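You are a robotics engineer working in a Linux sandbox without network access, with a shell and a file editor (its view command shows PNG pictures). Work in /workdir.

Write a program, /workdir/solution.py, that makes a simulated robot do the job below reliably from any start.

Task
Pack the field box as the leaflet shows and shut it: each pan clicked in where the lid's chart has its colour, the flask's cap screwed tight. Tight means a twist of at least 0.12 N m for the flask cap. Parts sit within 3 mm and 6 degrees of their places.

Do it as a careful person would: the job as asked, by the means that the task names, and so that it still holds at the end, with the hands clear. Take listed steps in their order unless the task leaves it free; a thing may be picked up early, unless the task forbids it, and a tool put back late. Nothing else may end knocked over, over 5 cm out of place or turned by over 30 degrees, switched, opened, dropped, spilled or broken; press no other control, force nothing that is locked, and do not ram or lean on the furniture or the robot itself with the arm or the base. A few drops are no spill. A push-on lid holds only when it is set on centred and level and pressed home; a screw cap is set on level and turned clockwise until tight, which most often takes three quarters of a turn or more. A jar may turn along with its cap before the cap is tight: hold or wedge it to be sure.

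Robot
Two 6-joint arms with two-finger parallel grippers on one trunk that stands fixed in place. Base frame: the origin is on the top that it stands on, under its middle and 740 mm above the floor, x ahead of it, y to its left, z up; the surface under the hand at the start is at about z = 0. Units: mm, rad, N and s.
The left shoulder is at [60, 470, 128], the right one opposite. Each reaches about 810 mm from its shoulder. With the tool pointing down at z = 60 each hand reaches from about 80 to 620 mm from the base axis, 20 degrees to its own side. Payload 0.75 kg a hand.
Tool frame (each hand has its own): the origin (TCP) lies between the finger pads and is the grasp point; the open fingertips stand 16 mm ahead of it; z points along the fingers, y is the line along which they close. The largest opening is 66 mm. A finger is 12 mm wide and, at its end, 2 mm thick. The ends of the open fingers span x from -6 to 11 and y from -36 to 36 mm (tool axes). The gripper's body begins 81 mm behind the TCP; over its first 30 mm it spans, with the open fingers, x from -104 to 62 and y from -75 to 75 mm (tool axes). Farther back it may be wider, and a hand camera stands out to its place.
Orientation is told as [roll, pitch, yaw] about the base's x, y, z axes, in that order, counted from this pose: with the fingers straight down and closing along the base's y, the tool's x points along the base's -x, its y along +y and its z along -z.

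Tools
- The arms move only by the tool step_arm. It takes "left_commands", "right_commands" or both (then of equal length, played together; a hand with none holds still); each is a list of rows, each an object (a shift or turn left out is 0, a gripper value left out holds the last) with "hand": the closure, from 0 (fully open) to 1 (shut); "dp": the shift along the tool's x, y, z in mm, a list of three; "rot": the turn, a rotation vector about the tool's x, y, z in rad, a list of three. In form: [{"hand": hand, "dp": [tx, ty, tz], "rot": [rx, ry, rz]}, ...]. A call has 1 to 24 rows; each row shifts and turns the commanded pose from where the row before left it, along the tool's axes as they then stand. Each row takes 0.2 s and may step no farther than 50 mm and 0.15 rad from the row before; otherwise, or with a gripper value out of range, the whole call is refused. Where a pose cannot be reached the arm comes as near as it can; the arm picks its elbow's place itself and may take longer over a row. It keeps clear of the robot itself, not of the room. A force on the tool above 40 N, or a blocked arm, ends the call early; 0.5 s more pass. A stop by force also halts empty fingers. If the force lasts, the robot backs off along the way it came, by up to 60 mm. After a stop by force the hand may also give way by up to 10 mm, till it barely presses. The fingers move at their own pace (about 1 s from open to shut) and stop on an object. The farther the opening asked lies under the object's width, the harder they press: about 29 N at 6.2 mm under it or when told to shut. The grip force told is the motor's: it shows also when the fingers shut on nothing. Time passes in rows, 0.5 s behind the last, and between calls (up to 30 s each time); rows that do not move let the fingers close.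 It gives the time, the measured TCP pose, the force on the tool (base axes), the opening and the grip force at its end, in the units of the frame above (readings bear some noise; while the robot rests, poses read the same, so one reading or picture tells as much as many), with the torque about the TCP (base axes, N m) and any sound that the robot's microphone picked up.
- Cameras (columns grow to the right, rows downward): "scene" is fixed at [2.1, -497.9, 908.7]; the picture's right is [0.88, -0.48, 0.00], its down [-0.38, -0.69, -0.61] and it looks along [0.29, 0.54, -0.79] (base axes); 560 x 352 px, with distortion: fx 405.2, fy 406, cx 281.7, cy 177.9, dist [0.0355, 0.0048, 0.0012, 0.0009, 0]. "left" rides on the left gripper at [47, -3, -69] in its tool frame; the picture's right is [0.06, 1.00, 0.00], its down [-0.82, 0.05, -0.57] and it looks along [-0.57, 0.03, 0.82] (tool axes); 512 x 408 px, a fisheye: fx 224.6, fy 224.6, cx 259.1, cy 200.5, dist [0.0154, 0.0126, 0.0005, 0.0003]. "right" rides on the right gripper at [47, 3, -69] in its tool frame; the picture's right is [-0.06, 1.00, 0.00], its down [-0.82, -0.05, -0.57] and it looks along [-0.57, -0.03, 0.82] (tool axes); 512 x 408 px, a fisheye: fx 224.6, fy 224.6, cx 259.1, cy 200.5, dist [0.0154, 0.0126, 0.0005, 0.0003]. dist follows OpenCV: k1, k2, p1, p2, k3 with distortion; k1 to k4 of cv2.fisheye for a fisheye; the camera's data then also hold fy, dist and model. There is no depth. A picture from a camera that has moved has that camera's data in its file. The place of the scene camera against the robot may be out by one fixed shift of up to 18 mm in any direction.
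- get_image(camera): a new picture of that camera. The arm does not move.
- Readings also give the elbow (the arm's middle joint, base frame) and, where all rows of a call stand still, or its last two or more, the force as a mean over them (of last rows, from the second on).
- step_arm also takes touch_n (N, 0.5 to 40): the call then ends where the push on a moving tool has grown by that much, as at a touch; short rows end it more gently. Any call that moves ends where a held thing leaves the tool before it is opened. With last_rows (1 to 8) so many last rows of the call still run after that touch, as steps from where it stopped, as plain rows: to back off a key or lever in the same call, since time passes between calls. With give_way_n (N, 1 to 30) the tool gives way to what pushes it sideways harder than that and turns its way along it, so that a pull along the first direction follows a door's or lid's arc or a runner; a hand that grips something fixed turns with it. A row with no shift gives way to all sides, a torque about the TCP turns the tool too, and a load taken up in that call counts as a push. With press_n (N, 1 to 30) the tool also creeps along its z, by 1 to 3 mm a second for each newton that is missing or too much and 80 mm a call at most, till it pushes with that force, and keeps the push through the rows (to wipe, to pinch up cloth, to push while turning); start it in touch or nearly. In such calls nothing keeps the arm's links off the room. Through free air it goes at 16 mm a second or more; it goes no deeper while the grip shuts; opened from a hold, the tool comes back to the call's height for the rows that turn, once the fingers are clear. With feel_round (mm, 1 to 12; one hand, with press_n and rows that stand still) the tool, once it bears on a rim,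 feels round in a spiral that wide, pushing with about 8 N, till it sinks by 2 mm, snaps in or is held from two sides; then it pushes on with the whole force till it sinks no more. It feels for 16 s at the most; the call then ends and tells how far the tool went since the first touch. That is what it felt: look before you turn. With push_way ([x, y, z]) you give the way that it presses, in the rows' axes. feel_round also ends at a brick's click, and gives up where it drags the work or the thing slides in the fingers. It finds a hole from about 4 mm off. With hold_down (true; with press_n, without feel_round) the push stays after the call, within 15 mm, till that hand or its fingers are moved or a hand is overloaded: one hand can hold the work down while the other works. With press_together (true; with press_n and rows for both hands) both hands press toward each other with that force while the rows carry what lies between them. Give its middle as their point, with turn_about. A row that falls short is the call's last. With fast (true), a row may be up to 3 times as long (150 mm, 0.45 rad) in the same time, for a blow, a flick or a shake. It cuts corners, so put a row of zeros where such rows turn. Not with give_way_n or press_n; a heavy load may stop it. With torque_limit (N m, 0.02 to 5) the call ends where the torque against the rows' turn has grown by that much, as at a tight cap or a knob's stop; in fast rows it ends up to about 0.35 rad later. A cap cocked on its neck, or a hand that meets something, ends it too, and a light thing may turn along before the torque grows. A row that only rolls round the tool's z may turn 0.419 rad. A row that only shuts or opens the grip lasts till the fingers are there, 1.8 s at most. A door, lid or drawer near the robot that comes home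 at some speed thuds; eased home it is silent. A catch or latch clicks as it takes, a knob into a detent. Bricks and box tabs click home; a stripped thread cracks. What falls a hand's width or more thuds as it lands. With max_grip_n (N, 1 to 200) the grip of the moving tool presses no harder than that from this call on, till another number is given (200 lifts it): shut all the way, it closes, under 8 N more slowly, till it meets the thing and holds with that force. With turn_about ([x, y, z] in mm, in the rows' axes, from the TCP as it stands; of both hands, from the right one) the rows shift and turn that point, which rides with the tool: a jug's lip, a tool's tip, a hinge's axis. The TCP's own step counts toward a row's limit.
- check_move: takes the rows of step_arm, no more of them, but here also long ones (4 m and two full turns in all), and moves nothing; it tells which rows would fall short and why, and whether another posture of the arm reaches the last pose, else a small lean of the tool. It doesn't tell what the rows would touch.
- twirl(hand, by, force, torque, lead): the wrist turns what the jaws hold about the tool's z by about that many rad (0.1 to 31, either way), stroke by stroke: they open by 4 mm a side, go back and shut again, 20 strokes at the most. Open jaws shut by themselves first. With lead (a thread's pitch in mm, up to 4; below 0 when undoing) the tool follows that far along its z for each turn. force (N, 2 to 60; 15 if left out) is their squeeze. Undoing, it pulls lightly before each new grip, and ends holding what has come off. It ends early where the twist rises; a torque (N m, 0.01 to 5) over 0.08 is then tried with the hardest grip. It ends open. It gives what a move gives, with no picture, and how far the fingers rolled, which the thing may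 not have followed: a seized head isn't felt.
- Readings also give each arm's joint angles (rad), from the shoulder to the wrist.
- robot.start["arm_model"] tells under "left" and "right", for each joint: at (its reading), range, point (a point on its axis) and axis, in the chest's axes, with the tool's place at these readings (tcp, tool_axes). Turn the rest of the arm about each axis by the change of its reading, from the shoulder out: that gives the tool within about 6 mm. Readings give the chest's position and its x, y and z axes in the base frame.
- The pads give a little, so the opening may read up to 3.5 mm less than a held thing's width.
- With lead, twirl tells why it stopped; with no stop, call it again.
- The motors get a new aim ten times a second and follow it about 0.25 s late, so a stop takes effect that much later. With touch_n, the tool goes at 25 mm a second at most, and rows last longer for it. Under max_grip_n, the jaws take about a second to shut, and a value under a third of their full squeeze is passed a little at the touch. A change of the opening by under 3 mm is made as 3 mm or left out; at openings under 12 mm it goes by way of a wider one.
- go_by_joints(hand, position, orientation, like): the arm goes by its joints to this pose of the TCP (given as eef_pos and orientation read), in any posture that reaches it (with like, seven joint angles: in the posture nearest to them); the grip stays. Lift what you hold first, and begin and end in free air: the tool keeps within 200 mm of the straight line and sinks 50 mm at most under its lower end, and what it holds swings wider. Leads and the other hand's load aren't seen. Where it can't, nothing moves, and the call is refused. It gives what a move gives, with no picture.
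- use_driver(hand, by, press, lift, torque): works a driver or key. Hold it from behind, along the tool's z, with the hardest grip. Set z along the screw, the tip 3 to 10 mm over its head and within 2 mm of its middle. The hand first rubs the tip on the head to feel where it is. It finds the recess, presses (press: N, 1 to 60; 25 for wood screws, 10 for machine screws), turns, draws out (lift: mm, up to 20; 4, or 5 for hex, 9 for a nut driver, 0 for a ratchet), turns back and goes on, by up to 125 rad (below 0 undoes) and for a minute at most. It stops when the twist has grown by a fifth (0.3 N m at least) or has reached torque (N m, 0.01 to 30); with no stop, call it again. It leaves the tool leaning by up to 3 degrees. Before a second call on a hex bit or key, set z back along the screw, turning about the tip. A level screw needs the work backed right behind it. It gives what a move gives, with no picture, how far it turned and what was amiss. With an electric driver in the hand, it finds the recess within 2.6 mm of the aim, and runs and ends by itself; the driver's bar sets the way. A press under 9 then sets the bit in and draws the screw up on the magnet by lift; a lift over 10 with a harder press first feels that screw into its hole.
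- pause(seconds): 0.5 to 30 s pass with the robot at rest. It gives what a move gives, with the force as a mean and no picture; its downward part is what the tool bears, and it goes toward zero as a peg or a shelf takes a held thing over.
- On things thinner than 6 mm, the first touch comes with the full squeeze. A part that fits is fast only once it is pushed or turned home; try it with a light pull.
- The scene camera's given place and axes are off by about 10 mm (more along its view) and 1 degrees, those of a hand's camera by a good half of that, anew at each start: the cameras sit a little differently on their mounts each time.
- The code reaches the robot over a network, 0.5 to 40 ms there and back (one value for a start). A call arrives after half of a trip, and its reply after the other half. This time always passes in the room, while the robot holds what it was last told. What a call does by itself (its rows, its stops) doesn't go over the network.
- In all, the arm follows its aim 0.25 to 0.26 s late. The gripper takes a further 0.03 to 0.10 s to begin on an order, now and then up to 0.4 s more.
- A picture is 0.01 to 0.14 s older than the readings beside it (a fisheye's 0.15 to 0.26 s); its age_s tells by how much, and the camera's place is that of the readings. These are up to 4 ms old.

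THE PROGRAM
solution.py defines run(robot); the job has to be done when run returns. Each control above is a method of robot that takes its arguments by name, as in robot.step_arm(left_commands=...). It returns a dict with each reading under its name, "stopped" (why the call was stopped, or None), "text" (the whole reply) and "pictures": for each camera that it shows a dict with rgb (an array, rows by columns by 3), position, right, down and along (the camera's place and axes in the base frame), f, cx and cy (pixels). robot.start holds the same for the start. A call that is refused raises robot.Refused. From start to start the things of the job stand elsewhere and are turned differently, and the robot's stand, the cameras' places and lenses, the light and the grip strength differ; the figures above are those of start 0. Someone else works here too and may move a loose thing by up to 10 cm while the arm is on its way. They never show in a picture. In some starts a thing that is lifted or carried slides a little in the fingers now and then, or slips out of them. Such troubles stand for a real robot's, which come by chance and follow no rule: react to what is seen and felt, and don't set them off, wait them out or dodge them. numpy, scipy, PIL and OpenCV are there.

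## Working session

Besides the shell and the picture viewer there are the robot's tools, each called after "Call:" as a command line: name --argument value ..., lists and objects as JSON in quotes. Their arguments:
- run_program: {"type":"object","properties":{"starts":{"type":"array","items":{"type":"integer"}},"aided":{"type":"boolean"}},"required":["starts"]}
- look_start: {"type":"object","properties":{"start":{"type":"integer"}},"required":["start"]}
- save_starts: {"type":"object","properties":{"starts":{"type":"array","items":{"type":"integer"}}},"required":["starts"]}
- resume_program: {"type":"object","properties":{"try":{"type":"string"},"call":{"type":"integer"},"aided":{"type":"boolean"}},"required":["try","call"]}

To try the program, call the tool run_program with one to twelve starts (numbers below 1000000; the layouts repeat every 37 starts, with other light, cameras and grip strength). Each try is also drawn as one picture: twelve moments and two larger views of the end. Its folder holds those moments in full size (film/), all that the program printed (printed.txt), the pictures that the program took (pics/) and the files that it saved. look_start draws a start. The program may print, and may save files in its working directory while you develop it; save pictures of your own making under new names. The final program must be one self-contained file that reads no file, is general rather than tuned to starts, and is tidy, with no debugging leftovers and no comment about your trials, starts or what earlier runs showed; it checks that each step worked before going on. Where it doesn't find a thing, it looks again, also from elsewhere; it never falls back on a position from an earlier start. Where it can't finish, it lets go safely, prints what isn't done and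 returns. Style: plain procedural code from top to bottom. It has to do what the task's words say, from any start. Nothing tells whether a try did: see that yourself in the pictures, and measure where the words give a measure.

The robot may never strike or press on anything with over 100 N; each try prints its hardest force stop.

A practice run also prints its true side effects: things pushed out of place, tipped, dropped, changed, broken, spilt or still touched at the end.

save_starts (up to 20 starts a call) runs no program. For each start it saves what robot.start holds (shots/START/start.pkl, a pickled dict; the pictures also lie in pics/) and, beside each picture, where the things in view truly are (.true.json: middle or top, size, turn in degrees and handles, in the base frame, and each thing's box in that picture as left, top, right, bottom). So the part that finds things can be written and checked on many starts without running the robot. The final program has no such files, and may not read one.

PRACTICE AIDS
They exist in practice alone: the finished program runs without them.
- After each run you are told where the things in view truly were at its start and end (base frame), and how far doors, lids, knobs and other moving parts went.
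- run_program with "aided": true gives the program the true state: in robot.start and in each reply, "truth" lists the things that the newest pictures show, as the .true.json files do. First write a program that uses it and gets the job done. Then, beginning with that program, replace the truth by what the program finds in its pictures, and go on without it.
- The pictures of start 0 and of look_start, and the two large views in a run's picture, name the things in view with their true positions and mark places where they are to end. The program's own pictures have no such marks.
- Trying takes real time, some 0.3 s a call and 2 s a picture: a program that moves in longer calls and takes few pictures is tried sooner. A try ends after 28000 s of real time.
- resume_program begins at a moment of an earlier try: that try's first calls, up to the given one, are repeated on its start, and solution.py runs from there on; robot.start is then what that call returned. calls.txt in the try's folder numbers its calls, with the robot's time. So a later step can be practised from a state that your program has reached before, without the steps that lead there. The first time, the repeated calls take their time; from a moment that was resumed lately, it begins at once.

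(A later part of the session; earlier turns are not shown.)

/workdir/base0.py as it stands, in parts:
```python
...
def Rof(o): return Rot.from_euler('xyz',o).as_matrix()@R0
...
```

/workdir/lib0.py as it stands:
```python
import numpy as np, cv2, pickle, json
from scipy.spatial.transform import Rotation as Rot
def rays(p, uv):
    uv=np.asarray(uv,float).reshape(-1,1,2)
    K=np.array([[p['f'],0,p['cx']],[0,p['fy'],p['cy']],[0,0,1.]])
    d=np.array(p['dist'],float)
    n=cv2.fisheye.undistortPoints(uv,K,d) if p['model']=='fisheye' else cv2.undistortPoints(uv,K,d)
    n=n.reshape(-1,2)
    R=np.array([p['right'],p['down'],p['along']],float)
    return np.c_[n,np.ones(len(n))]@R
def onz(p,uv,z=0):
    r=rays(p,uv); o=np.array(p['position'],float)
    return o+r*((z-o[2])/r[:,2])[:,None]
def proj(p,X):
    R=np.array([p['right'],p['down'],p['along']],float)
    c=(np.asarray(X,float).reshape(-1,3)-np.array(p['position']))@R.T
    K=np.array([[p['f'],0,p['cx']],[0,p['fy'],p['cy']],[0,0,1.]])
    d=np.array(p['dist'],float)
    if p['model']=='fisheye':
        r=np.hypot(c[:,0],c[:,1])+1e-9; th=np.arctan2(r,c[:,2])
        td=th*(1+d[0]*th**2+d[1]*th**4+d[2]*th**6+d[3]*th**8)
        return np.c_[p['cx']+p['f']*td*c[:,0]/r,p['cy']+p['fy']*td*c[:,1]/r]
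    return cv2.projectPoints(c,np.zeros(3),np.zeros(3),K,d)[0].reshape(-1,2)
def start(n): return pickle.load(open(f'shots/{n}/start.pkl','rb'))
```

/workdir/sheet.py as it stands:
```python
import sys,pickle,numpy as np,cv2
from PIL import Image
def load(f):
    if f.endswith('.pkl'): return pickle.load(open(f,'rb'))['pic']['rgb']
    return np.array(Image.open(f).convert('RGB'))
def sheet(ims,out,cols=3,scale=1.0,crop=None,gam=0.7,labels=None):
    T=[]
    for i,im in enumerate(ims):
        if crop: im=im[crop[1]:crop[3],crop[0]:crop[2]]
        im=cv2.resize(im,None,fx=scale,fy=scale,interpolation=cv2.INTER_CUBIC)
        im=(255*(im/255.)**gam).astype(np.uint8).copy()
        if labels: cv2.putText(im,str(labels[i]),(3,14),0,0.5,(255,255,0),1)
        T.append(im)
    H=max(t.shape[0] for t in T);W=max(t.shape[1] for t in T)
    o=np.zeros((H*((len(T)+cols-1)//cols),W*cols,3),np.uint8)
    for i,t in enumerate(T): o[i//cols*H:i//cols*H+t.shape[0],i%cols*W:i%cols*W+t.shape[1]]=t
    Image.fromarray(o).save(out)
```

View /workdir/tmp/a.png

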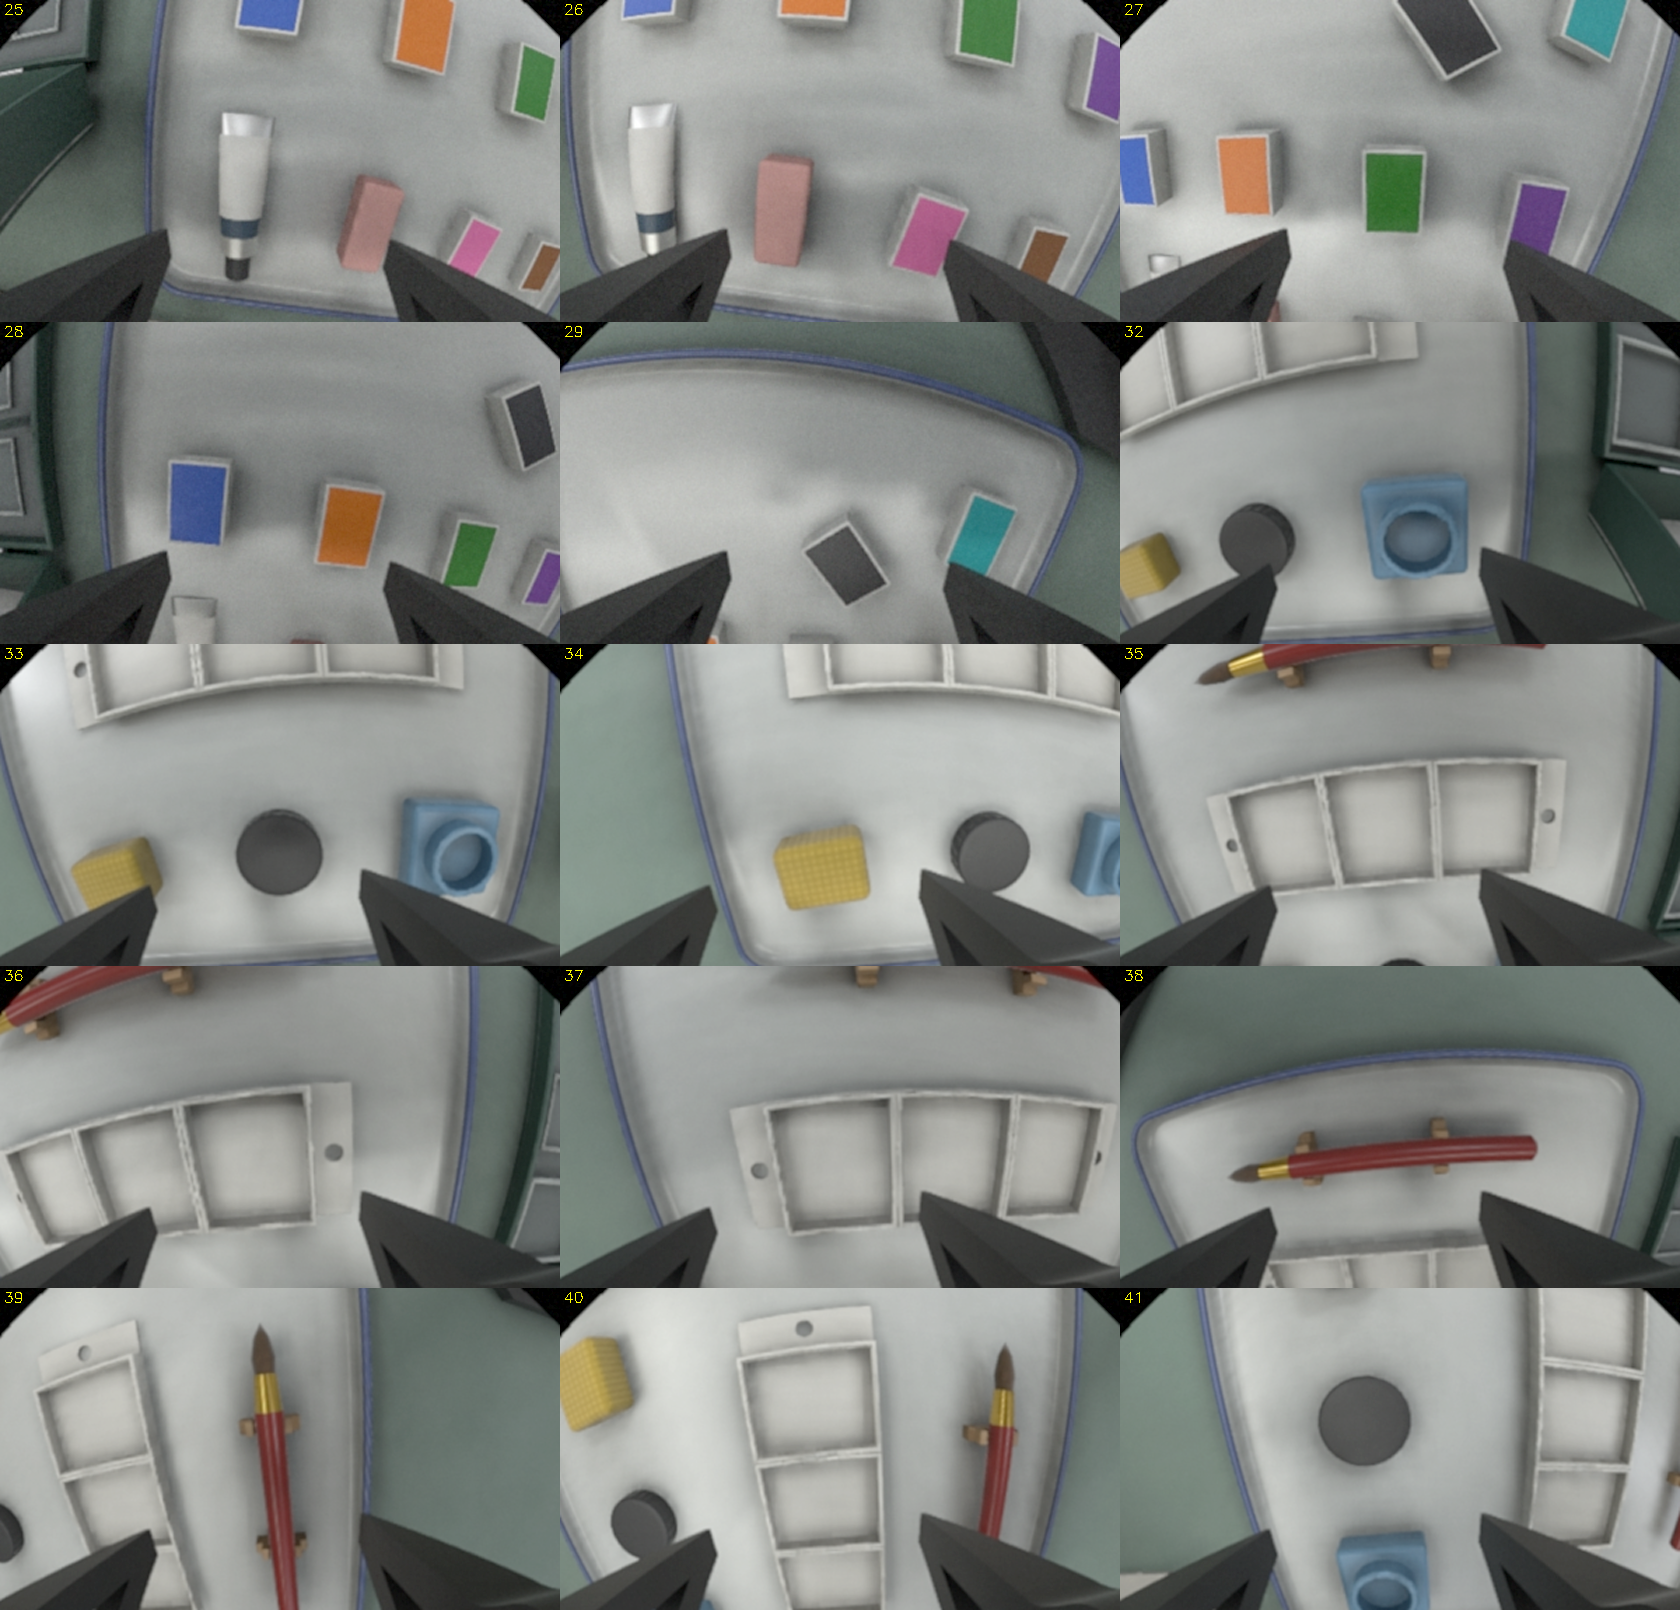

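View /workdir/tmp/b.png

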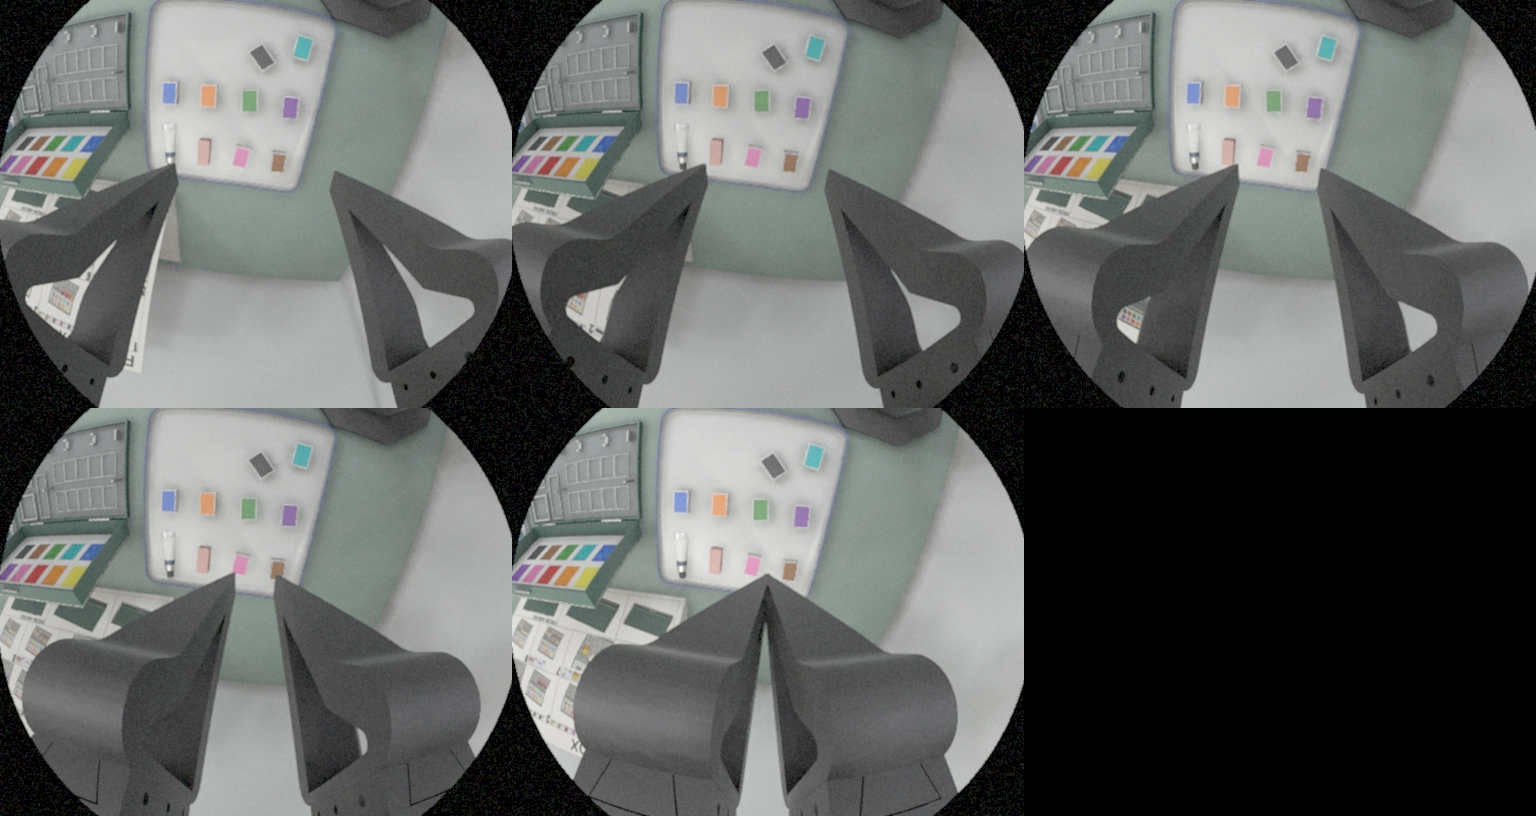

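```bash
cd /workdir; cat > tmp/mount.py <<'EOF'
import sys; sys.path.insert(0,'.')
from lib0 import *
from base0 import Rof
from sheet import *
np.set_printoptions(precision=2,suppress=True,linewidth=200)
ims=[]
for n in range(0,37,3):
    d=start(n)
    for h in ('left','right'):
        p=d['pictures'][h]; R=Rof(d[h+'_orientation']); t=np.array(d[h+'_eef_pos'])
        C=np.array([p['right'],p['down'],p['along']])@R
        print(n,h,R.T@(p['position']-t),C[0],C[2],p['cx'],p['cy'],p['dist'])
        im=cv2.resize(p['rgb'],None,fx=3,fy=3,interpolation=cv2.INTER_CUBIC)
        for x in (-6,0,6,11):
          for y in (-33,33):
            uv=proj(p,t+R@[x,y,16])[0]
            cv2.circle(im,tuple(int(a) for a in uv*3+1),2,(255,0,0),-1)
        ims.append(im)
sheet(ims[:12],'tmp/a.png',2,1,crop=(130*3,140*3,390*3,215*3),gam=0.5)
EOF
python3 tmp/mount.py
```

```text
0 left [ 46.93  -2.19 -69.05] [ 0.06  1.   -0.  ] [-0.57  0.04  0.82] 259.1 200.5 [0.02 0.01 0.   0.  ]
0 right [ 47.54   3.74 -68.73] [-0.06  1.   -0.  ] [-0.57 -0.03  0.82] 259.1 200.5 [0.02 0.01 0.   0.  ]
3 left [ 47.03  -3.19 -68.85] [ 0.06  1.   -0.  ] [-0.57  0.03  0.82] 259.1 200.5 [0.02 0.01 0.   0.  ]
3 right [ 45.96   2.07 -68.32] [-0.06  1.   -0.  ] [-0.57 -0.03  0.82] 259.1 200.5 [0.02 0.01 0.   0.  ]
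6 left [ 47.23  -3.2  -69.24] [0.06 1.   0.  ] [-0.57  0.03  0.82] 259.1 200.5 [0.02 0.01 0.   0.  ]
6 right [ 46.     1.55 -68.37] [-0.06  1.    0.  ] [-0.57 -0.04  0.82] 259.1 200.5 [0.02 0.01 0.   0.  ]
9 left [ 47.24  -2.42 -69.06] [0.06 1.   0.  ] [-0.57  0.03  0.82] 259.1 200.5 [0.02 0.01 0.   0.  ]
9 right [ 48.26   3.24 -68.32] [-0.06  1.   -0.  ] [-0.57 -0.03  0.82] 259.1 200.5 [0.02 0.01 0.   0.  ]
12 left [ 46.52  -2.81 -68.91] [0.06 1.   0.  ] [-0.58  0.03  0.82] 259.1 200.5 [0.02 0.01 0.   0.  ]
12 right [ 46.16   4.26 -68.23] [-0.06  1.    0.  ] [-0.58 -0.04  0.82] 259.1 200.5 [0.02 0.01 0.   0.  ]
15 left [ 47.09  -2.42 -68.84] [0.06 1.   0.  ] [-0.57  0.03  0.82] 259.1 200.5 [0.02 0.01 0.   0.  ]
15 right [ 47.76   2.21 -68.14] [-0.06  1.   -0.  ] [-0.57 -0.03  0.82] 259.1 200.5 [0.02 0.01 0.   0.  ]
18 left [ 46.43  -2.96 -68.85] [0.06 1.   0.  ] [-0.57  0.03  0.82] 259.1 200.5 [0.02 0.01 0.   0.  ]
18 right [ 46.49   3.34 -68.06] [-0.06  1.    0.  ] [-0.57 -0.03  0.82] 259.1 200.5 [0.02 0.01 0.   0.  ]
21 left [ 47.49  -2.86 -68.4 ] [0.06 1.   0.  ] [-0.57  0.03  0.82] 259.1 200.5 [0.02 0.01 0.   0.  ]
21 right [ 46.36   3.2  -68.26] [-0.06  1.    0.  ] [-0.57 -0.03  0.82] 259.1 200.5 [0.02 0.01 0.   0.  ]
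24 left [ 46.91  -3.12 -68.79] [0.06 1.   0.  ] [-0.57  0.03  0.82] 259.1 200.5 [0.02 0.01 0.   0.  ]
24 right [ 45.82   2.95 -68.46] [-0.06  1.    0.  ] [-0.57 -0.04  0.82] 259.1 200.5 [0.02 0.01 0.   0.  ]
27 left [ 47.17  -2.44 -68.64] [ 0.06  1.   -0.  ] [-0.57  0.04  0.82] 259.1 200.5 [0.02 0.01 0.   0.  ]
27 right [ 47.9    2.7  -68.22] [-0.06  1.   -0.  ] [-0.57 -0.03  0.82] 259.1 200.5 [0.02 0.01 0.   0.  ]
30 left [ 47.26  -2.62 -68.8 ] [0.06 1.   0.  ] [-0.57  0.03  0.82] 259.1 200.5 [0.02 0.01 0.   0.  ]
30 right [ 47.75   3.66 -68.35] [-0.06  1.    0.  ] [-0.57 -0.03  0.82] 259.1 200.5 [0.02 0.01 0.   0.  ]
33 left [ 45.12  -2.99 -65.63] [0.06 1.   0.  ] [-0.57  0.03  0.82] 259.1 200.5 [0.02 0.01 0.   0.  ]
33 right [ 47.57   1.59 -68.  ] [-0.06  1.    0.  ] [-0.58 -0.04  0.82] 259.1 200.5 [0.02 0.01 0.   0.  ]
36 left [ 47.43  -2.99 -69.15] [0.06 1.   0.  ] [-0.57  0.03  0.82] 259.1 200.5 [0.02 0.01 0.   0.  ]
36 right [ 47.56   1.4  -68.54] [-0.06  1.    0.  ] [-0.57 -0.03  0.82] 259.1 200.5 [0.02 0.01 0.   0.  ]
```

View /workdir/tmp/a.png

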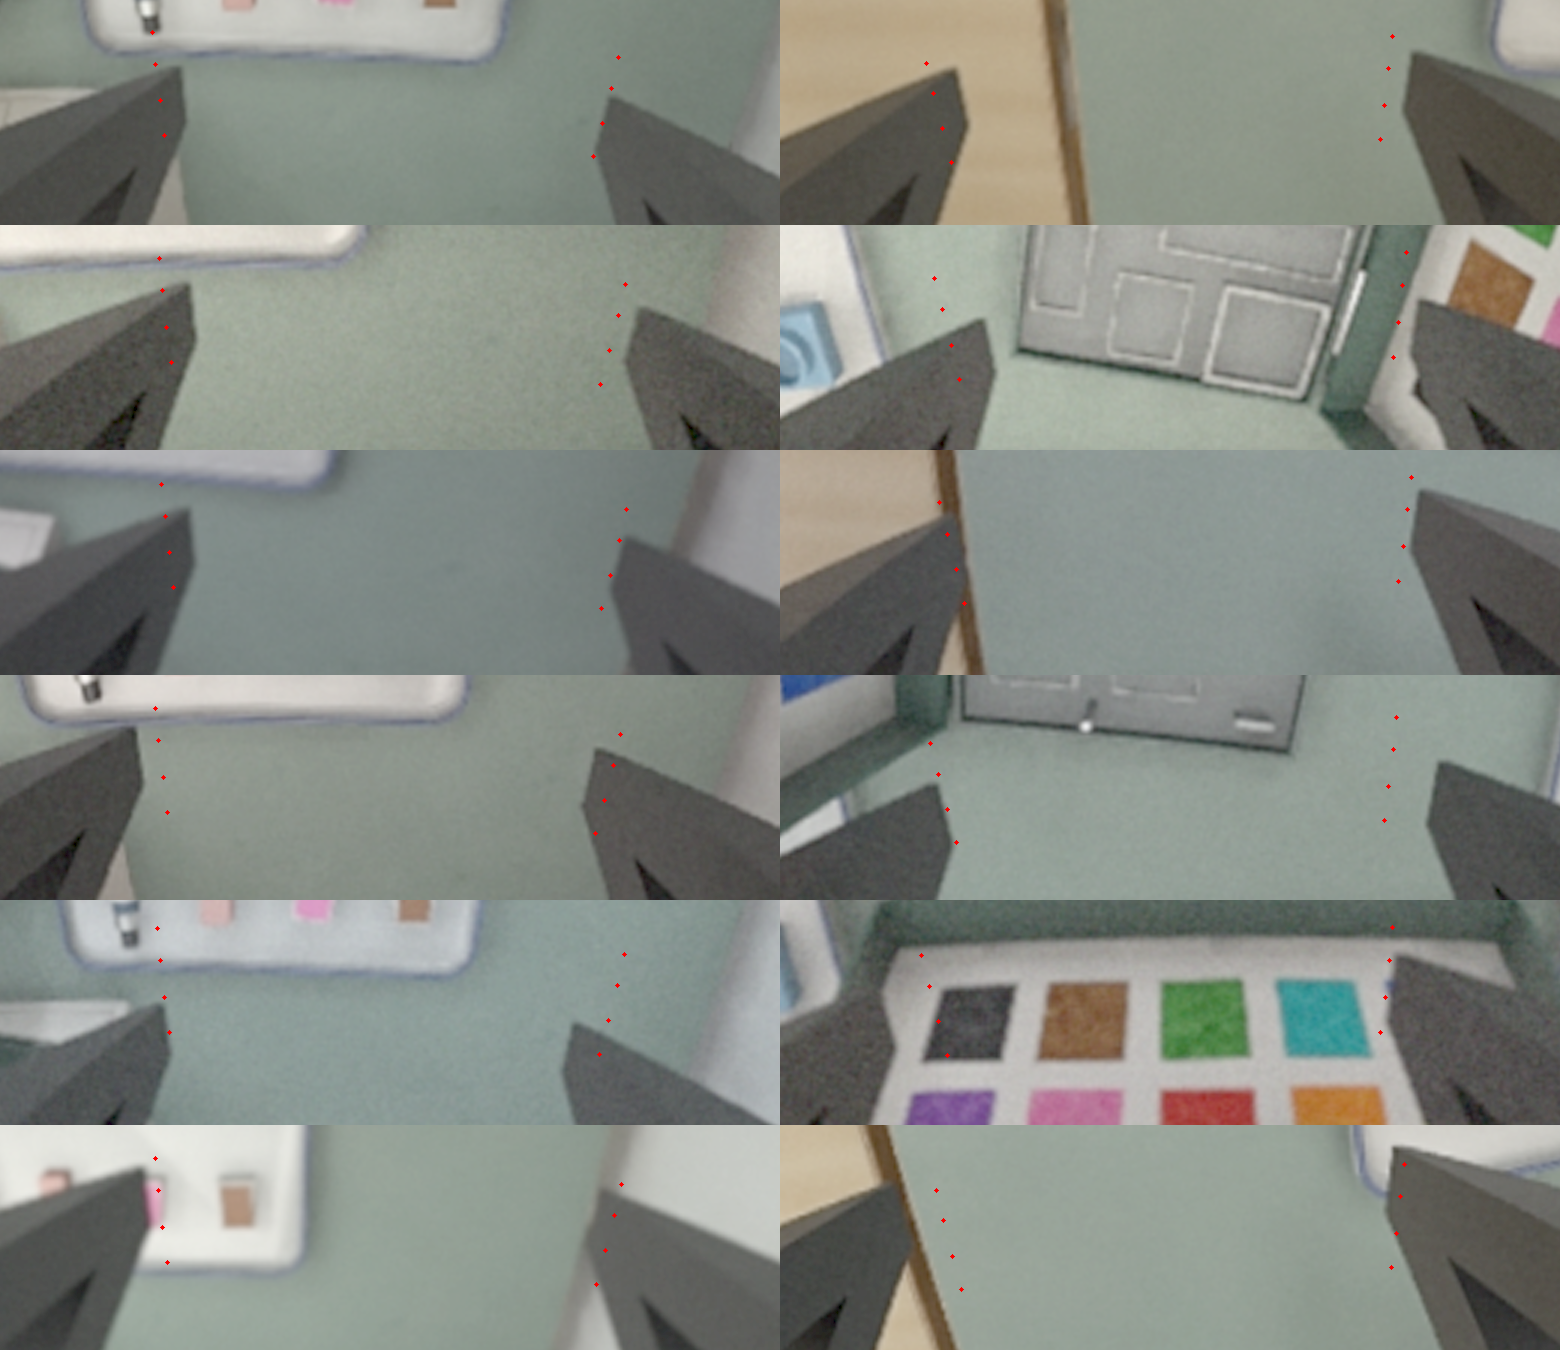

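```bash
cd /workdir; cat > tmp/ortho.py <<'EOF'
import sys; sys.path.insert(0,'.')
from lib0 import *
from sheet import *
def Tbox(x,y,yaw):
    T=np.eye(4); T[:3,:3]=Rot.from_euler('z',yaw,degrees=True).as_matrix(); T[:2,3]=x,y; return T
Tb=Tbox(259,21,-88)
ims=[]
for i in (1,15,12,8):
    p=pickle.load(open(f'runs/006_start34/B_{i}.pkl','rb'))['pic']
    s=2.5
    u,v=np.meshgrid(np.arange(-160,160,1/s),-np.arange(-110,110,1/s))
    X=np.c_[u.ravel(),v.ravel(),np.full(u.size,6.)]@Tb[:3,:3].T+Tb[:3,3]
    uv=proj(p,X).reshape(*u.shape,2).astype(np.float32)
    im=cv2.remap(p['rgb'],uv[...,0],uv[...,1],cv2.INTER_CUBIC)
    cv2.rectangle(im,(int(27*s),int(37*s)),(int(293*s),int(183*s)),(255,0,0),1)
    ims.append(im)
sheet(ims,'tmp/a.png',2)
EOF
python3 tmp/ortho.py
```

```text
(no output)
```

View /workdir/tmp/a.png

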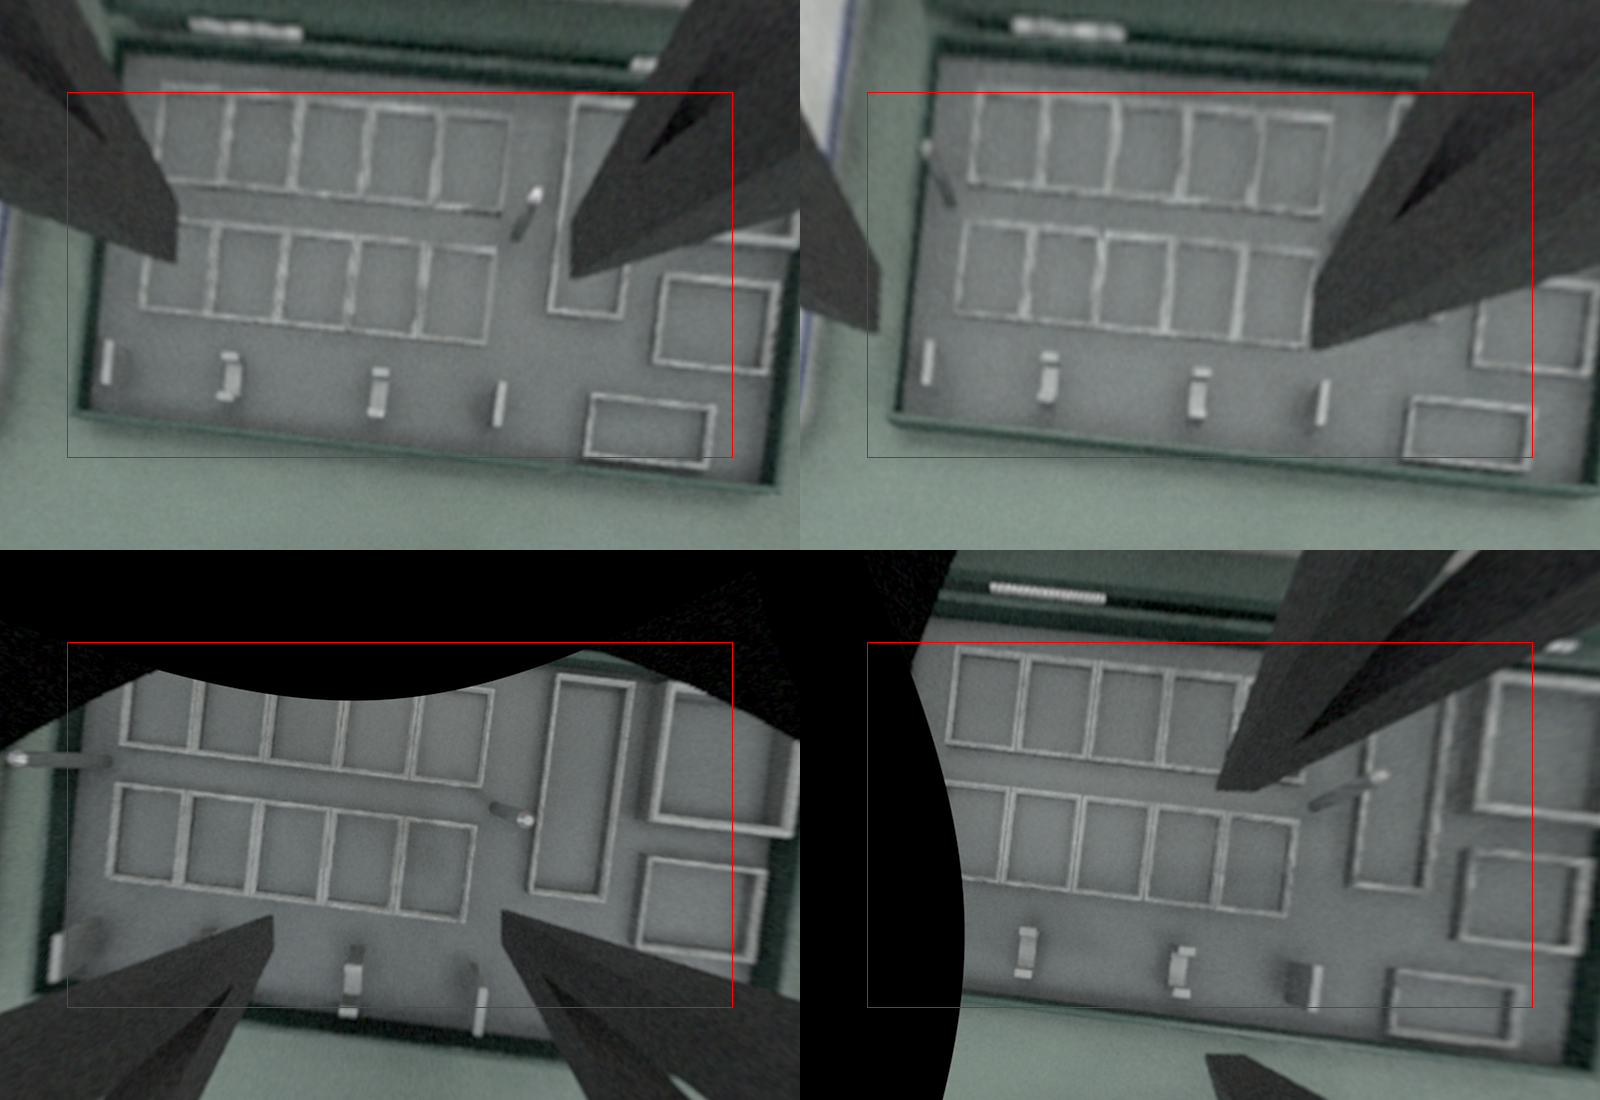

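```bash
cd /workdir; cat > geo.py <<'EOF'
import numpy as np, cv2, pickle
from scipy.spatial.transform import Rotation as Rot
from scipy.ndimage import map_coordinates, gaussian_filter1d
np.set_printoptions(precision=2,suppress=True,linewidth=200)
def mk(R=None,t=(0,0,0)):
    T=np.eye(4)
    if R is not None: T[:3,:3]=R
    T[:3,3]=t; return T
def expT(x): return mk(Rot.from_rotvec(x[3:6]).as_matrix(),x[:3])
def logT(T): return np.r_[T[:3,3],Rot.from_matrix(T[:3,:3]).as_rotvec()]
inv=np.linalg.inv
def app(T,X): return np.asarray(X,float)@T[:3,:3].T+T[:3,3]
def Tflat(x,y,yawdeg,z=0): return mk(Rot.from_euler('z',yawdeg,degrees=True).as_matrix(),(x,y,z))
def camT(p):
    R=np.array([p['right'],p['down'],p['along']],float).T
    U,_,V=np.linalg.svd(R); return mk(U@V,p['position'])
def projc(p,c):
    d=p['dist']
    r=np.hypot(c[...,0],c[...,1])+1e-9; th=np.arctan2(r,c[...,2]); t2=th*th
    td=th*(1+t2*(d[0]+t2*(d[1]+t2*(d[2]+t2*d[3]))))/r
    return np.stack([p['cx']+p['f']*td*c[...,0],p['cy']+p['fy']*td*c[...,1]],-1)
def raysc(p,uv):
    uv=np.asarray(uv,float); x=(uv[...,0]-p['cx'])/p['f']; y=(uv[...,1]-p['cy'])/p['fy']; d=p['dist']
    td=np.hypot(x,y)+1e-9; th=td.copy()
    for i in range(12):
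        t2=th*th; th=td/(1+t2*(d[0]+t2*(d[1]+t2*(d[2]+t2*d[3]))))
    s=np.sin(th)/td
    return np.stack([x*s,y*s,np.cos(th)],-1)
def samp(g,uv): return map_coordinates(g,[uv[...,1],uv[...,0]],order=1,mode='nearest')
def ortho(p,Tco,x0,x1,y0,y1,z,s,img=None):
    u,v=np.meshgrid(np.arange(x0,x1,1/s),np.arange(y1,y0,-1/s))
    uv=projc(p,app(Tco,np.stack([u,v,np.full(u.shape,z)],-1))).astype(np.float32)
    return cv2.remap(p['rgb'] if img is None else img,uv[...,0],uv[...,1],cv2.INTER_CUBIC)
def ld(f): return pickle.load(open(f,'rb'))
EOF
cat > tmp/ba.py <<'EOF'
import sys; sys.path.insert(0,'.')
from geo import *
from sheet import *
from scipy.optimize import least_squares
A=np.linalg.inv(np.array([[672/260,29/140],[65/260,-348/140]]))
f=lambda p:A@(np.array(p)-(93,405))+(-130,-70)
for q in [(162,84),(510,116),(502,213),(143,308),(485,342),(495,248),(574,97),(552,313),(622,318),(664,275),(776,285),(657,362),(594,397),(713,407),(588,456),(665,232),(795,243),(516,238),(106,362),(231,378),(379,393),(499,403)]: print(q,f(q))
EOF
python3 tmp/ba.py
```

```text
(162, 84) [-113.78   60.77]
(510, 116) [20.81 61.43]
(502, 213) [20.84 22.41]
(143, 308) [-113.91  -29.36]
(485, 342) [ 18.44 -29.73]
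(495, 248) [19.27  8.17]
(574, 97) [44.76 71.48]
(552, 313) [ 43.23 -15.57]
(622, 318) [ 70.25 -14.86]
(664, 275) [85.    3.92]
(776, 285) [128.3    4.25]
(657, 362) [ 85.09 -31.07]
(594, 397) [ 62.03 -47.47]
(713, 407) [108.03 -46.87]
(588, 456) [ 61.62 -71.25]
(665, 232) [84.01 21.12]
(795, 243) [134.25  21.75]
(516, 238) [27.01 12.98]
(106, 362) [-126.39  -52.34]
(231, 378) [-77.9 -53.9]
(379, 393) [-20.61 -54.17]
(499, 403) [ 25.76 -53.53]
```

```bash
cd /workdir; cat > tmp/ba.py <<'EOF'
import sys; sys.path.insert(0,'.')
from geo import *
from sheet import *
from scipy.optimize import least_squares
P0=dict(pu=-113.5,pp=26.7,pe=0.9,b0=22.5,b1=60,f0=-29.5,f1=8,pz=7,tu0=43.5,tu1=70,tv0=-15,tv1=67,tz=7,su0=84,su1=125,sv0=-30,sv1=3,sz=8,eu0=61,eu1=106,ev0=-69,ev1=-47,ez=8,wu0=83,wu1=128,wv0=20,wv1=66,wz=12)
names=list(P0)
def segs(m):
    S=[]
    for v0,v1 in ((m['b0'],m['b1']),(m['f0'],m['f1'])):
        for i in range(6):
            u=m['pu']+i*m['pp']+(m['pe'] if i==0 else -m['pe'] if i==5 else 0)
            S.append(((u,v0+3,m['pz']),(u,v1-3,m['pz']),3))
        for i in range(5):
            for v in (v0,v1): S.append(((m['pu']+i*m['pp']+4,v,m['pz']),(m['pu']+(i+1)*m['pp']-4,v,m['pz']),2))
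    for k in 'tsew':
        u0,u1,v0,v1,z=[m[k+a] for a in ('u0','u1','v0','v1','z')]
        for u in (u0,u1): S.append(((u,v0+3,z),(u,v1-3,z),7 if k=='t' else 3))
        for v in (v0,v1): S.append(((u0+3,v,z),(u1-3,v,z),2 if k=='t' else 4))
    X=[];D=[]
    for a,b,n in S:
        a=np.array(a);b=np.array(b)
        for i in range(n): X.append(a+(b-a)*(i+.5)/n); D.append((b-a)/np.linalg.norm(b-a))
    return np.array(X),np.array(D)
def measure(p,g,T,X,D,R):
    N=np.cross(D,[0,0,1.]); s=np.arange(-R-4,R+4.01,0.25); t=np.linspace(-3.5,3.5,8)
    Q=X[:,None,None]+s[None,:,None,None]*N[:,None,None]+t[None,None,:,None]*D[:,None,None]
    uv=projc(p,app(T,Q)); pr=samp(g,uv).mean(2)
    r=-gaussian_filter1d(pr,4.5,axis=1,order=2)*4.5**2
    r[:,np.abs(s)>R]=-9
    k=r.argmax(1); i=np.arange(len(k)); a,b,c=r[i,k-1],r[i,k],r[i,k+1]
    so=s[k]+0.25*0.5*(a-c)/(a-2*b+c-1e-9)
    m=projc(p,app(T,X+so[:,None]*N))
    ok=(b>0.03)&(a>-9)&(c>-9)&(m[:,1]>3)&(np.hypot(m[:,0]-256,m[:,1]-204)<245)&(pr.min(1)>np.log(45))
    return m,ok
def res(p,T,X,D,m):
    a=projc(p,app(T,X)); b=projc(p,app(T,X+D*0.5))-a; b/=np.linalg.norm(b,axis=1)[:,None]
    return (m-a)[:,0]*b[:,1]-(m-a)[:,1]*b[:,0]
Tb=Tflat(259,21,-88)
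V=[]
X,D=segs(P0)
for i in range(21):
    d=ld(f'runs/006_start34/B_{i}.pkl'); p=d['pic']; g=np.log(p['rgb'].astype(float).mean(2)+3)
    T0=inv(camT(p))@Tb
    gs=cv2.GaussianBlur(g,(0,0),1.0); best=None
    o=ortho(p,T0,-180,180,-120,120,7,1,g.astype(np.float32))
    o=np.clip(cv2.GaussianBlur(o,(0,0),1.2)-cv2.GaussianBlur(o,(0,0),3),-.05,.05)
    for yaw in np.arange(-8,-2,1.):
      for sc in (0.96,0.98,1,1.02,1.04,1.06):
        t=np.zeros((160,290),np.float32)
        for x,dd in zip(X,D):
            q=[app(Tflat(0,0,yaw),(x+k*dd)*sc) for k in (-4,4)]
            cv2.line(t,*[(int((a[0]+145)*16),int((80-a[1])*16)) for a in q],1,1,cv2.LINE_8,4)
        c=cv2.matchTemplate(o,t,cv2.TM_CCORR)[15:66,10:61]; _,mx,_,l=cv2.minMaxLoc(c)
        if best is None or mx>best[0]: best=(mx,yaw,sc,l[0]-25,25-l[1])
    _,yaw,sc,dx,dy=best
    T=T0@Tflat(dx,dy,yaw); T[:3,3]/=sc
    for R in (5,4,3,2.5,2):
        m,ok=measure(p,g,T,X,D,R)
        s=least_squares(lambda x:res(p,T@expT(x),X[ok],D[ok],m[ok]),np.zeros(6),loss='cauchy',f_scale=R/3,x_scale=[1,1,1,.01,.01,.01]); T=T@expT(s.x)
    print(i,best,ok.sum(),np.median(np.abs(s.fun)))
    if np.median(np.abs(s.fun))<1.0 and ok.sum()>40: V.append([i,p,g,T])
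M=dict(P0)
free=[n for n in names if n not in ('pu','pp','f0','pz')]
for it in range(4):
    X,D=segs(M); ms=[measure(p,g,T,X,D,3 if it<2 else 1.5) for i,p,g,T in V]
    def F(x):
        m=dict(M); m.update({n:M[n]+x[j] for j,n in enumerate(free)}); X,D=segs(m); x=x[len(free):].reshape(-1,6)
        return np.concatenate([res(v[1],v[3]@expT(x[j]*[1,1,1,.01,.01,.01]),X[ms[j][1]],D[ms[j][1]],ms[j][0][ms[j][1]]) for j,v in enumerate(V)])
    s=least_squares(F,np.zeros(len(free)+6*len(V)),loss='soft_l1',f_scale=0.3,max_nfev=10)
    for j,n in enumerate(free): M[n]+=s.x[j]
    for j,v in enumerate(V): v[3]=v[3]@expT(s.x[len(free):].reshape(-1,6)[j]*[1,1,1,.01,.01,.01])
    print(np.median(np.abs(s.fun)),{k:round(float(v),2) for k,v in M.items()})
pickle.dump((M,[(v[0],v[3]) for v in V]),open('tmp/ba.pkl','wb'))
EOF
time python3 tmp/ba.py
```

```text
0 (39.56886672973633, np.float64(-5.0), 1.02, 17, 5) 110 0.34988531267738565
1 (37.356571197509766, np.float64(-5.0), 1.04, 17, 5) 101 0.35269840760726234
2 (19.619577407836914, np.float64(-6.0), 1.04, -9, 1) 53 0.2199940462836255
3 (23.807348251342773, np.float64(-5.0), 1.06, 18, 6) 66 0.3540005074616107
4 (22.706167221069336, np.float64(-4.0), 1.06, 12, 14) 52 0.40549016041531993
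5 (31.168811798095703, np.float64(-5.0), 1.02, 15, 12) 77 0.37385227480475836
6 (39.097843170166016, np.float64(-5.0), 1.04, 20, 0) 101 0.4296702393957281
7 (30.166446685791016, np.float64(-6.0), 1.02, 15, -11) 84 0.5138439075791497
8 (26.65425682067871, np.float64(-6.0), 1.02, 13, -3) 79 0.6493499993954358
9 (24.323963165283203, np.float64(-5.0), 1.06, 12, 5) 56 0.48569937130201246
10 (30.611066818237305, np.float64(-7.0), 1.06, 11, -6) 61 0.39097209858112525
11 (32.37310791015625, np.float64(-6.0), 1.06, 3, 3) 80 0.4316816120441879
12 (27.14975357055664, np.float64(-7.0), 1.06, 9, -6) 67 0.47327048981453074
13 (23.031675338745117, np.float64(-7.0), 1.06, 13, -14) 74 0.5106962729643454
14 (38.46844482421875, np.float64(-6.0), 1.06, 21, -9) 95 0.4413919914622812
15 (27.164337158203125, np.float64(-5.0), 1.02, 22, 4) 84 0.25550245909619596
16 (26.24854278564453, np.float64(-8.0), 1.06, 20, 6) 87 0.399342611804011
17 (18.33224868774414, np.float64(-8.0), 1.06, 20, -6) 27 0.1869602721159008
18 (16.205507278442383, np.float64(-8.0), 1.06, 5, -1) 29 0.29066503823499695
19 (18.757680892944336, np.float64(-8.0), 1.04, 13, 6) 19 0.32540324085637906
20 (32.53070068359375, np.float64(-5.0), 1.04, 23, 3) 89 0.3103001935382094
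0.1448017025038908 {'pu': -113.5, 'pp': 26.7, 'pe': 0.95, 'b0': 20.38, 'b1': 55.14, 'f0': -29.5, 'f1': 5.31, 'pz': 7.0, 'tu0': 41.4, 'tu1': 67.39, 'tv0': -15.29, 'tv1': 97.99, 'tz': 8.49, 'su0': 82.17, 'su1': 117.76, 'sv0': -30.28, 'sv1': 1.81, 'sz': 8.48, 'eu0': 61.0, 'eu1': 104.65, 'ev0': -66.89, 'ev1': -45.12, 'ez': 8.4, 'wu0': 79.25, 'wu1': 128.42, 'wv0': 16.74, 'wv1': 66.61, 'wz': 10.88}
0.12239082769240447 {'pu': -113.5, 'pp': 26.7, 'pe': 0.97, 'b0': 20.28, 'b1': 54.95, 'f0': -29.5, 'f1': 5.24, 'pz': 7.0, 'tu0': 41.35, 'tu1': 67.24, 'tv0': -15.27, 'tv1': 160.54, 'tz': 8.43, 'su0': 82.04, 'su1': 115.33, 'sv0': -30.22, 'sv1': 1.76, 'sz': 8.39, 'eu0': 61.07, 'eu1': 104.74, 'ev0': -66.51, 'ev1': -44.94, 'ez': 8.09, 'wu0': 79.1, 'wu1': 125.51, 'wv0': 16.55, 'wv1': 88.47, 'wz': 10.86}
0.1237983728945882 {'pu': -113.5, 'pp': 26.7, 'pe': 0.93, 'b0': 20.29, 'b1': 54.98, 'f0': -29.5, 'f1': 5.24, 'pz': 7.0, 'tu0': 41.33, 'tu1': 67.37, 'tv0': -15.28, 'tv1': 161.5, 'tz': 8.54, 'su0': 82.08, 'su1': 115.56, 'sv0': -30.2, 'sv1': 1.74, 'sz': 8.45, 'eu0': 61.13, 'eu1': 104.75, 'ev0': -66.59, 'ev1': -44.97, 'ez': 8.28, 'wu0': 79.04, 'wu1': 124.7, 'wv0': 16.54, 'wv1': 170.66, 'wz': 10.84}
0.12213320003231377 {'pu': -113.5, 'pp': 26.7, 'pe': 0.92, 'b0': 20.3, 'b1': 55.02, 'f0': -29.5, 'f1': 5.25, 'pz': 7.0, 'tu0': 41.33, 'tu1': 67.39, 'tv0': -15.27, 'tv1': 162.07, 'tz': 8.52, 'su0': 82.11, 'su1': 115.58, 'sv0': -30.2, 'sv1': 1.74, 'sz': 8.43, 'eu0': 61.15, 'eu1': 104.79, 'ev0': -66.58, 'ev1': -44.95, 'ez': 8.21, 'wu0': 79.13, 'wu1': 125.07, 'wv0': 16.54, 'wv1': 297.57, 'wz': 10.81}
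real	0m27.193s
user	0m30.822s
sys	0m0.169s
```

```bash
cd /workdir; sed -i 's/^P0=dict.*/P0=dict(pu=-114.8,pp=27,pe=0.93,b0=20.5,b1=55.6,f0=-29.8,f1=5.3,pz=7,tu0=41.8,tu1=68.1,tv0=-15.4,tv1=60.7,tz=8.5,su0=83,su1=123.3,sv0=-30.5,sv1=1.8,sz=8.5,eu0=61.8,eu1=106,ev0=-67.3,ev1=-45.4,ez=8.3,wu0=80,wu1=126,wv0=16.7,wv1=62.7,wz=11)/; s/(0.96,0.98,1,1.02,1.04,1.06)/(1.02,1.04,1.06,1.08)/' tmp/ba.py; python3 tmp/ba.py | tail -8
cat > tmp/fuse.py <<'EOF'
import sys; sys.path.insert(0,'.')
from geo import *
from sheet import *
M,V=ld('tmp/ba.pkl')
ims=[]
for i,T in V:
    if i in (0,5,6,11,12,14):
        p=ld(f'runs/006_start34/B_{i}.pkl')['pic']
        im=ortho(p,T,-145,145,-85,85,4,3)
        for u in range(-140,141,10): cv2.line(im,((u+145)*3,0),((u+145)*3,12 if u%50 else 25),(255,0,0),1)
        for v in range(-80,81,10): cv2.line(im,(0,(85-v)*3),(12 if v%50 else 25,(85-v)*3),(255,0,0),1)
        ims.append(im); print(i,inv(T)[:3,3])
sheet(ims,'tmp/a.png',2,gam=0.6)
EOF
python3 tmp/fuse.py
```

```text
17 (17.565662384033203, np.float64(-8.0), 1.08, 9, -3) 35 0.20948253365427805
18 (16.38565444946289, np.float64(-8.0), 1.04, 6, -4) 25 0.810120422898226
19 (19.04865264892578, np.float64(-8.0), 1.04, 14, 7) 22 0.19538290313545767
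20 (44.840576171875, np.float64(-5.0), 1.06, 23, 5) 92 0.11823411764048877
0.12200141738604099 {'pu': -114.8, 'pp': 27.0, 'pe': 0.94, 'b0': 20.56, 'b1': 55.64, 'f0': -29.8, 'f1': 5.34, 'pz': 7.0, 'tu0': 41.82, 'tu1': 68.07, 'tv0': -15.4, 'tv1': 97.31, 'tz': 8.56, 'su0': 83.0, 'su1': 125.46, 'sv0': -30.48, 'sv1': 1.8, 'sz': 8.54, 'eu0': 61.8, 'eu1': 105.93, 'ev0': -67.25, 'ev1': -45.42, 'ez': 8.34, 'wu0': 80.0, 'wu1': 126.53, 'wv0': 16.74, 'wv1': 63.95, 'wz': 11.01}
0.12230701890234454 {'pu': -114.8, 'pp': 27.0, 'pe': 0.94, 'b0': 20.56, 'b1': 55.66, 'f0': -29.8, 'f1': 5.34, 'pz': 7.0, 'tu0': 41.82, 'tu1': 68.01, 'tv0': -15.41, 'tv1': 154.55, 'tz': 8.56, 'su0': 82.99, 'su1': 119.66, 'sv0': -30.5, 'sv1': 1.79, 'sz': 8.52, 'eu0': 61.78, 'eu1': 105.91, 'ev0': -67.26, 'ev1': -45.43, 'ez': 8.32, 'wu0': 79.95, 'wu1': 126.41, 'wv0': 16.73, 'wv1': 100.4, 'wz': 10.98}
0.12228071297583212 {'pu': -114.8, 'pp': 27.0, 'pe': 0.93, 'b0': 20.56, 'b1': 55.66, 'f0': -29.8, 'f1': 5.34, 'pz': 7.0, 'tu0': 41.85, 'tu1': 68.12, 'tv0': -15.4, 'tv1': 236.79, 'tz': 8.53, 'su0': 83.04, 'su1': 112.46, 'sv0': -30.51, 'sv1': 1.8, 'sz': 8.48, 'eu0': 61.84, 'eu1': 106.0, 'ev0': -67.33, 'ev1': -45.44, 'ez': 8.28, 'wu0': 80.04, 'wu1': 126.94, 'wv0': 16.78, 'wv1': 99.44, 'wz': 10.86}
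0.12271504340265076 {'pu': -114.8, 'pp': 27.0, 'pe': 0.93, 'b0': 20.56, 'b1': 55.65, 'f0': -29.8, 'f1': 5.34, 'pz': 7.0, 'tu0': 41.76, 'tu1': 68.01, 'tv0': -15.41, 'tv1': 365.16, 'tz': 8.56, 'su0': 83.03, 'su1': 113.13, 'sv0': -30.5, 'sv1': 1.8, 'sz': 8.46, 'eu0': 61.82, 'eu1': 105.99, 'ev0': -67.31, 'ev1': -45.43, 'ez': 8.28, 'wu0': 80.05, 'wu1': 126.84, 'wv0': 16.78, 'wv1': 99.4, 'wz': 10.84}
0 [-10.46 -89.72 278.71]
5 [  70.03 -105.42  166.29]
6 [-51.11 -88.99 200.51]
11 [ 57.25  20.7  127.38]
12 [-12.76  21.64 110.2 ]
14 [-124.28  -59.22  202.77]
```

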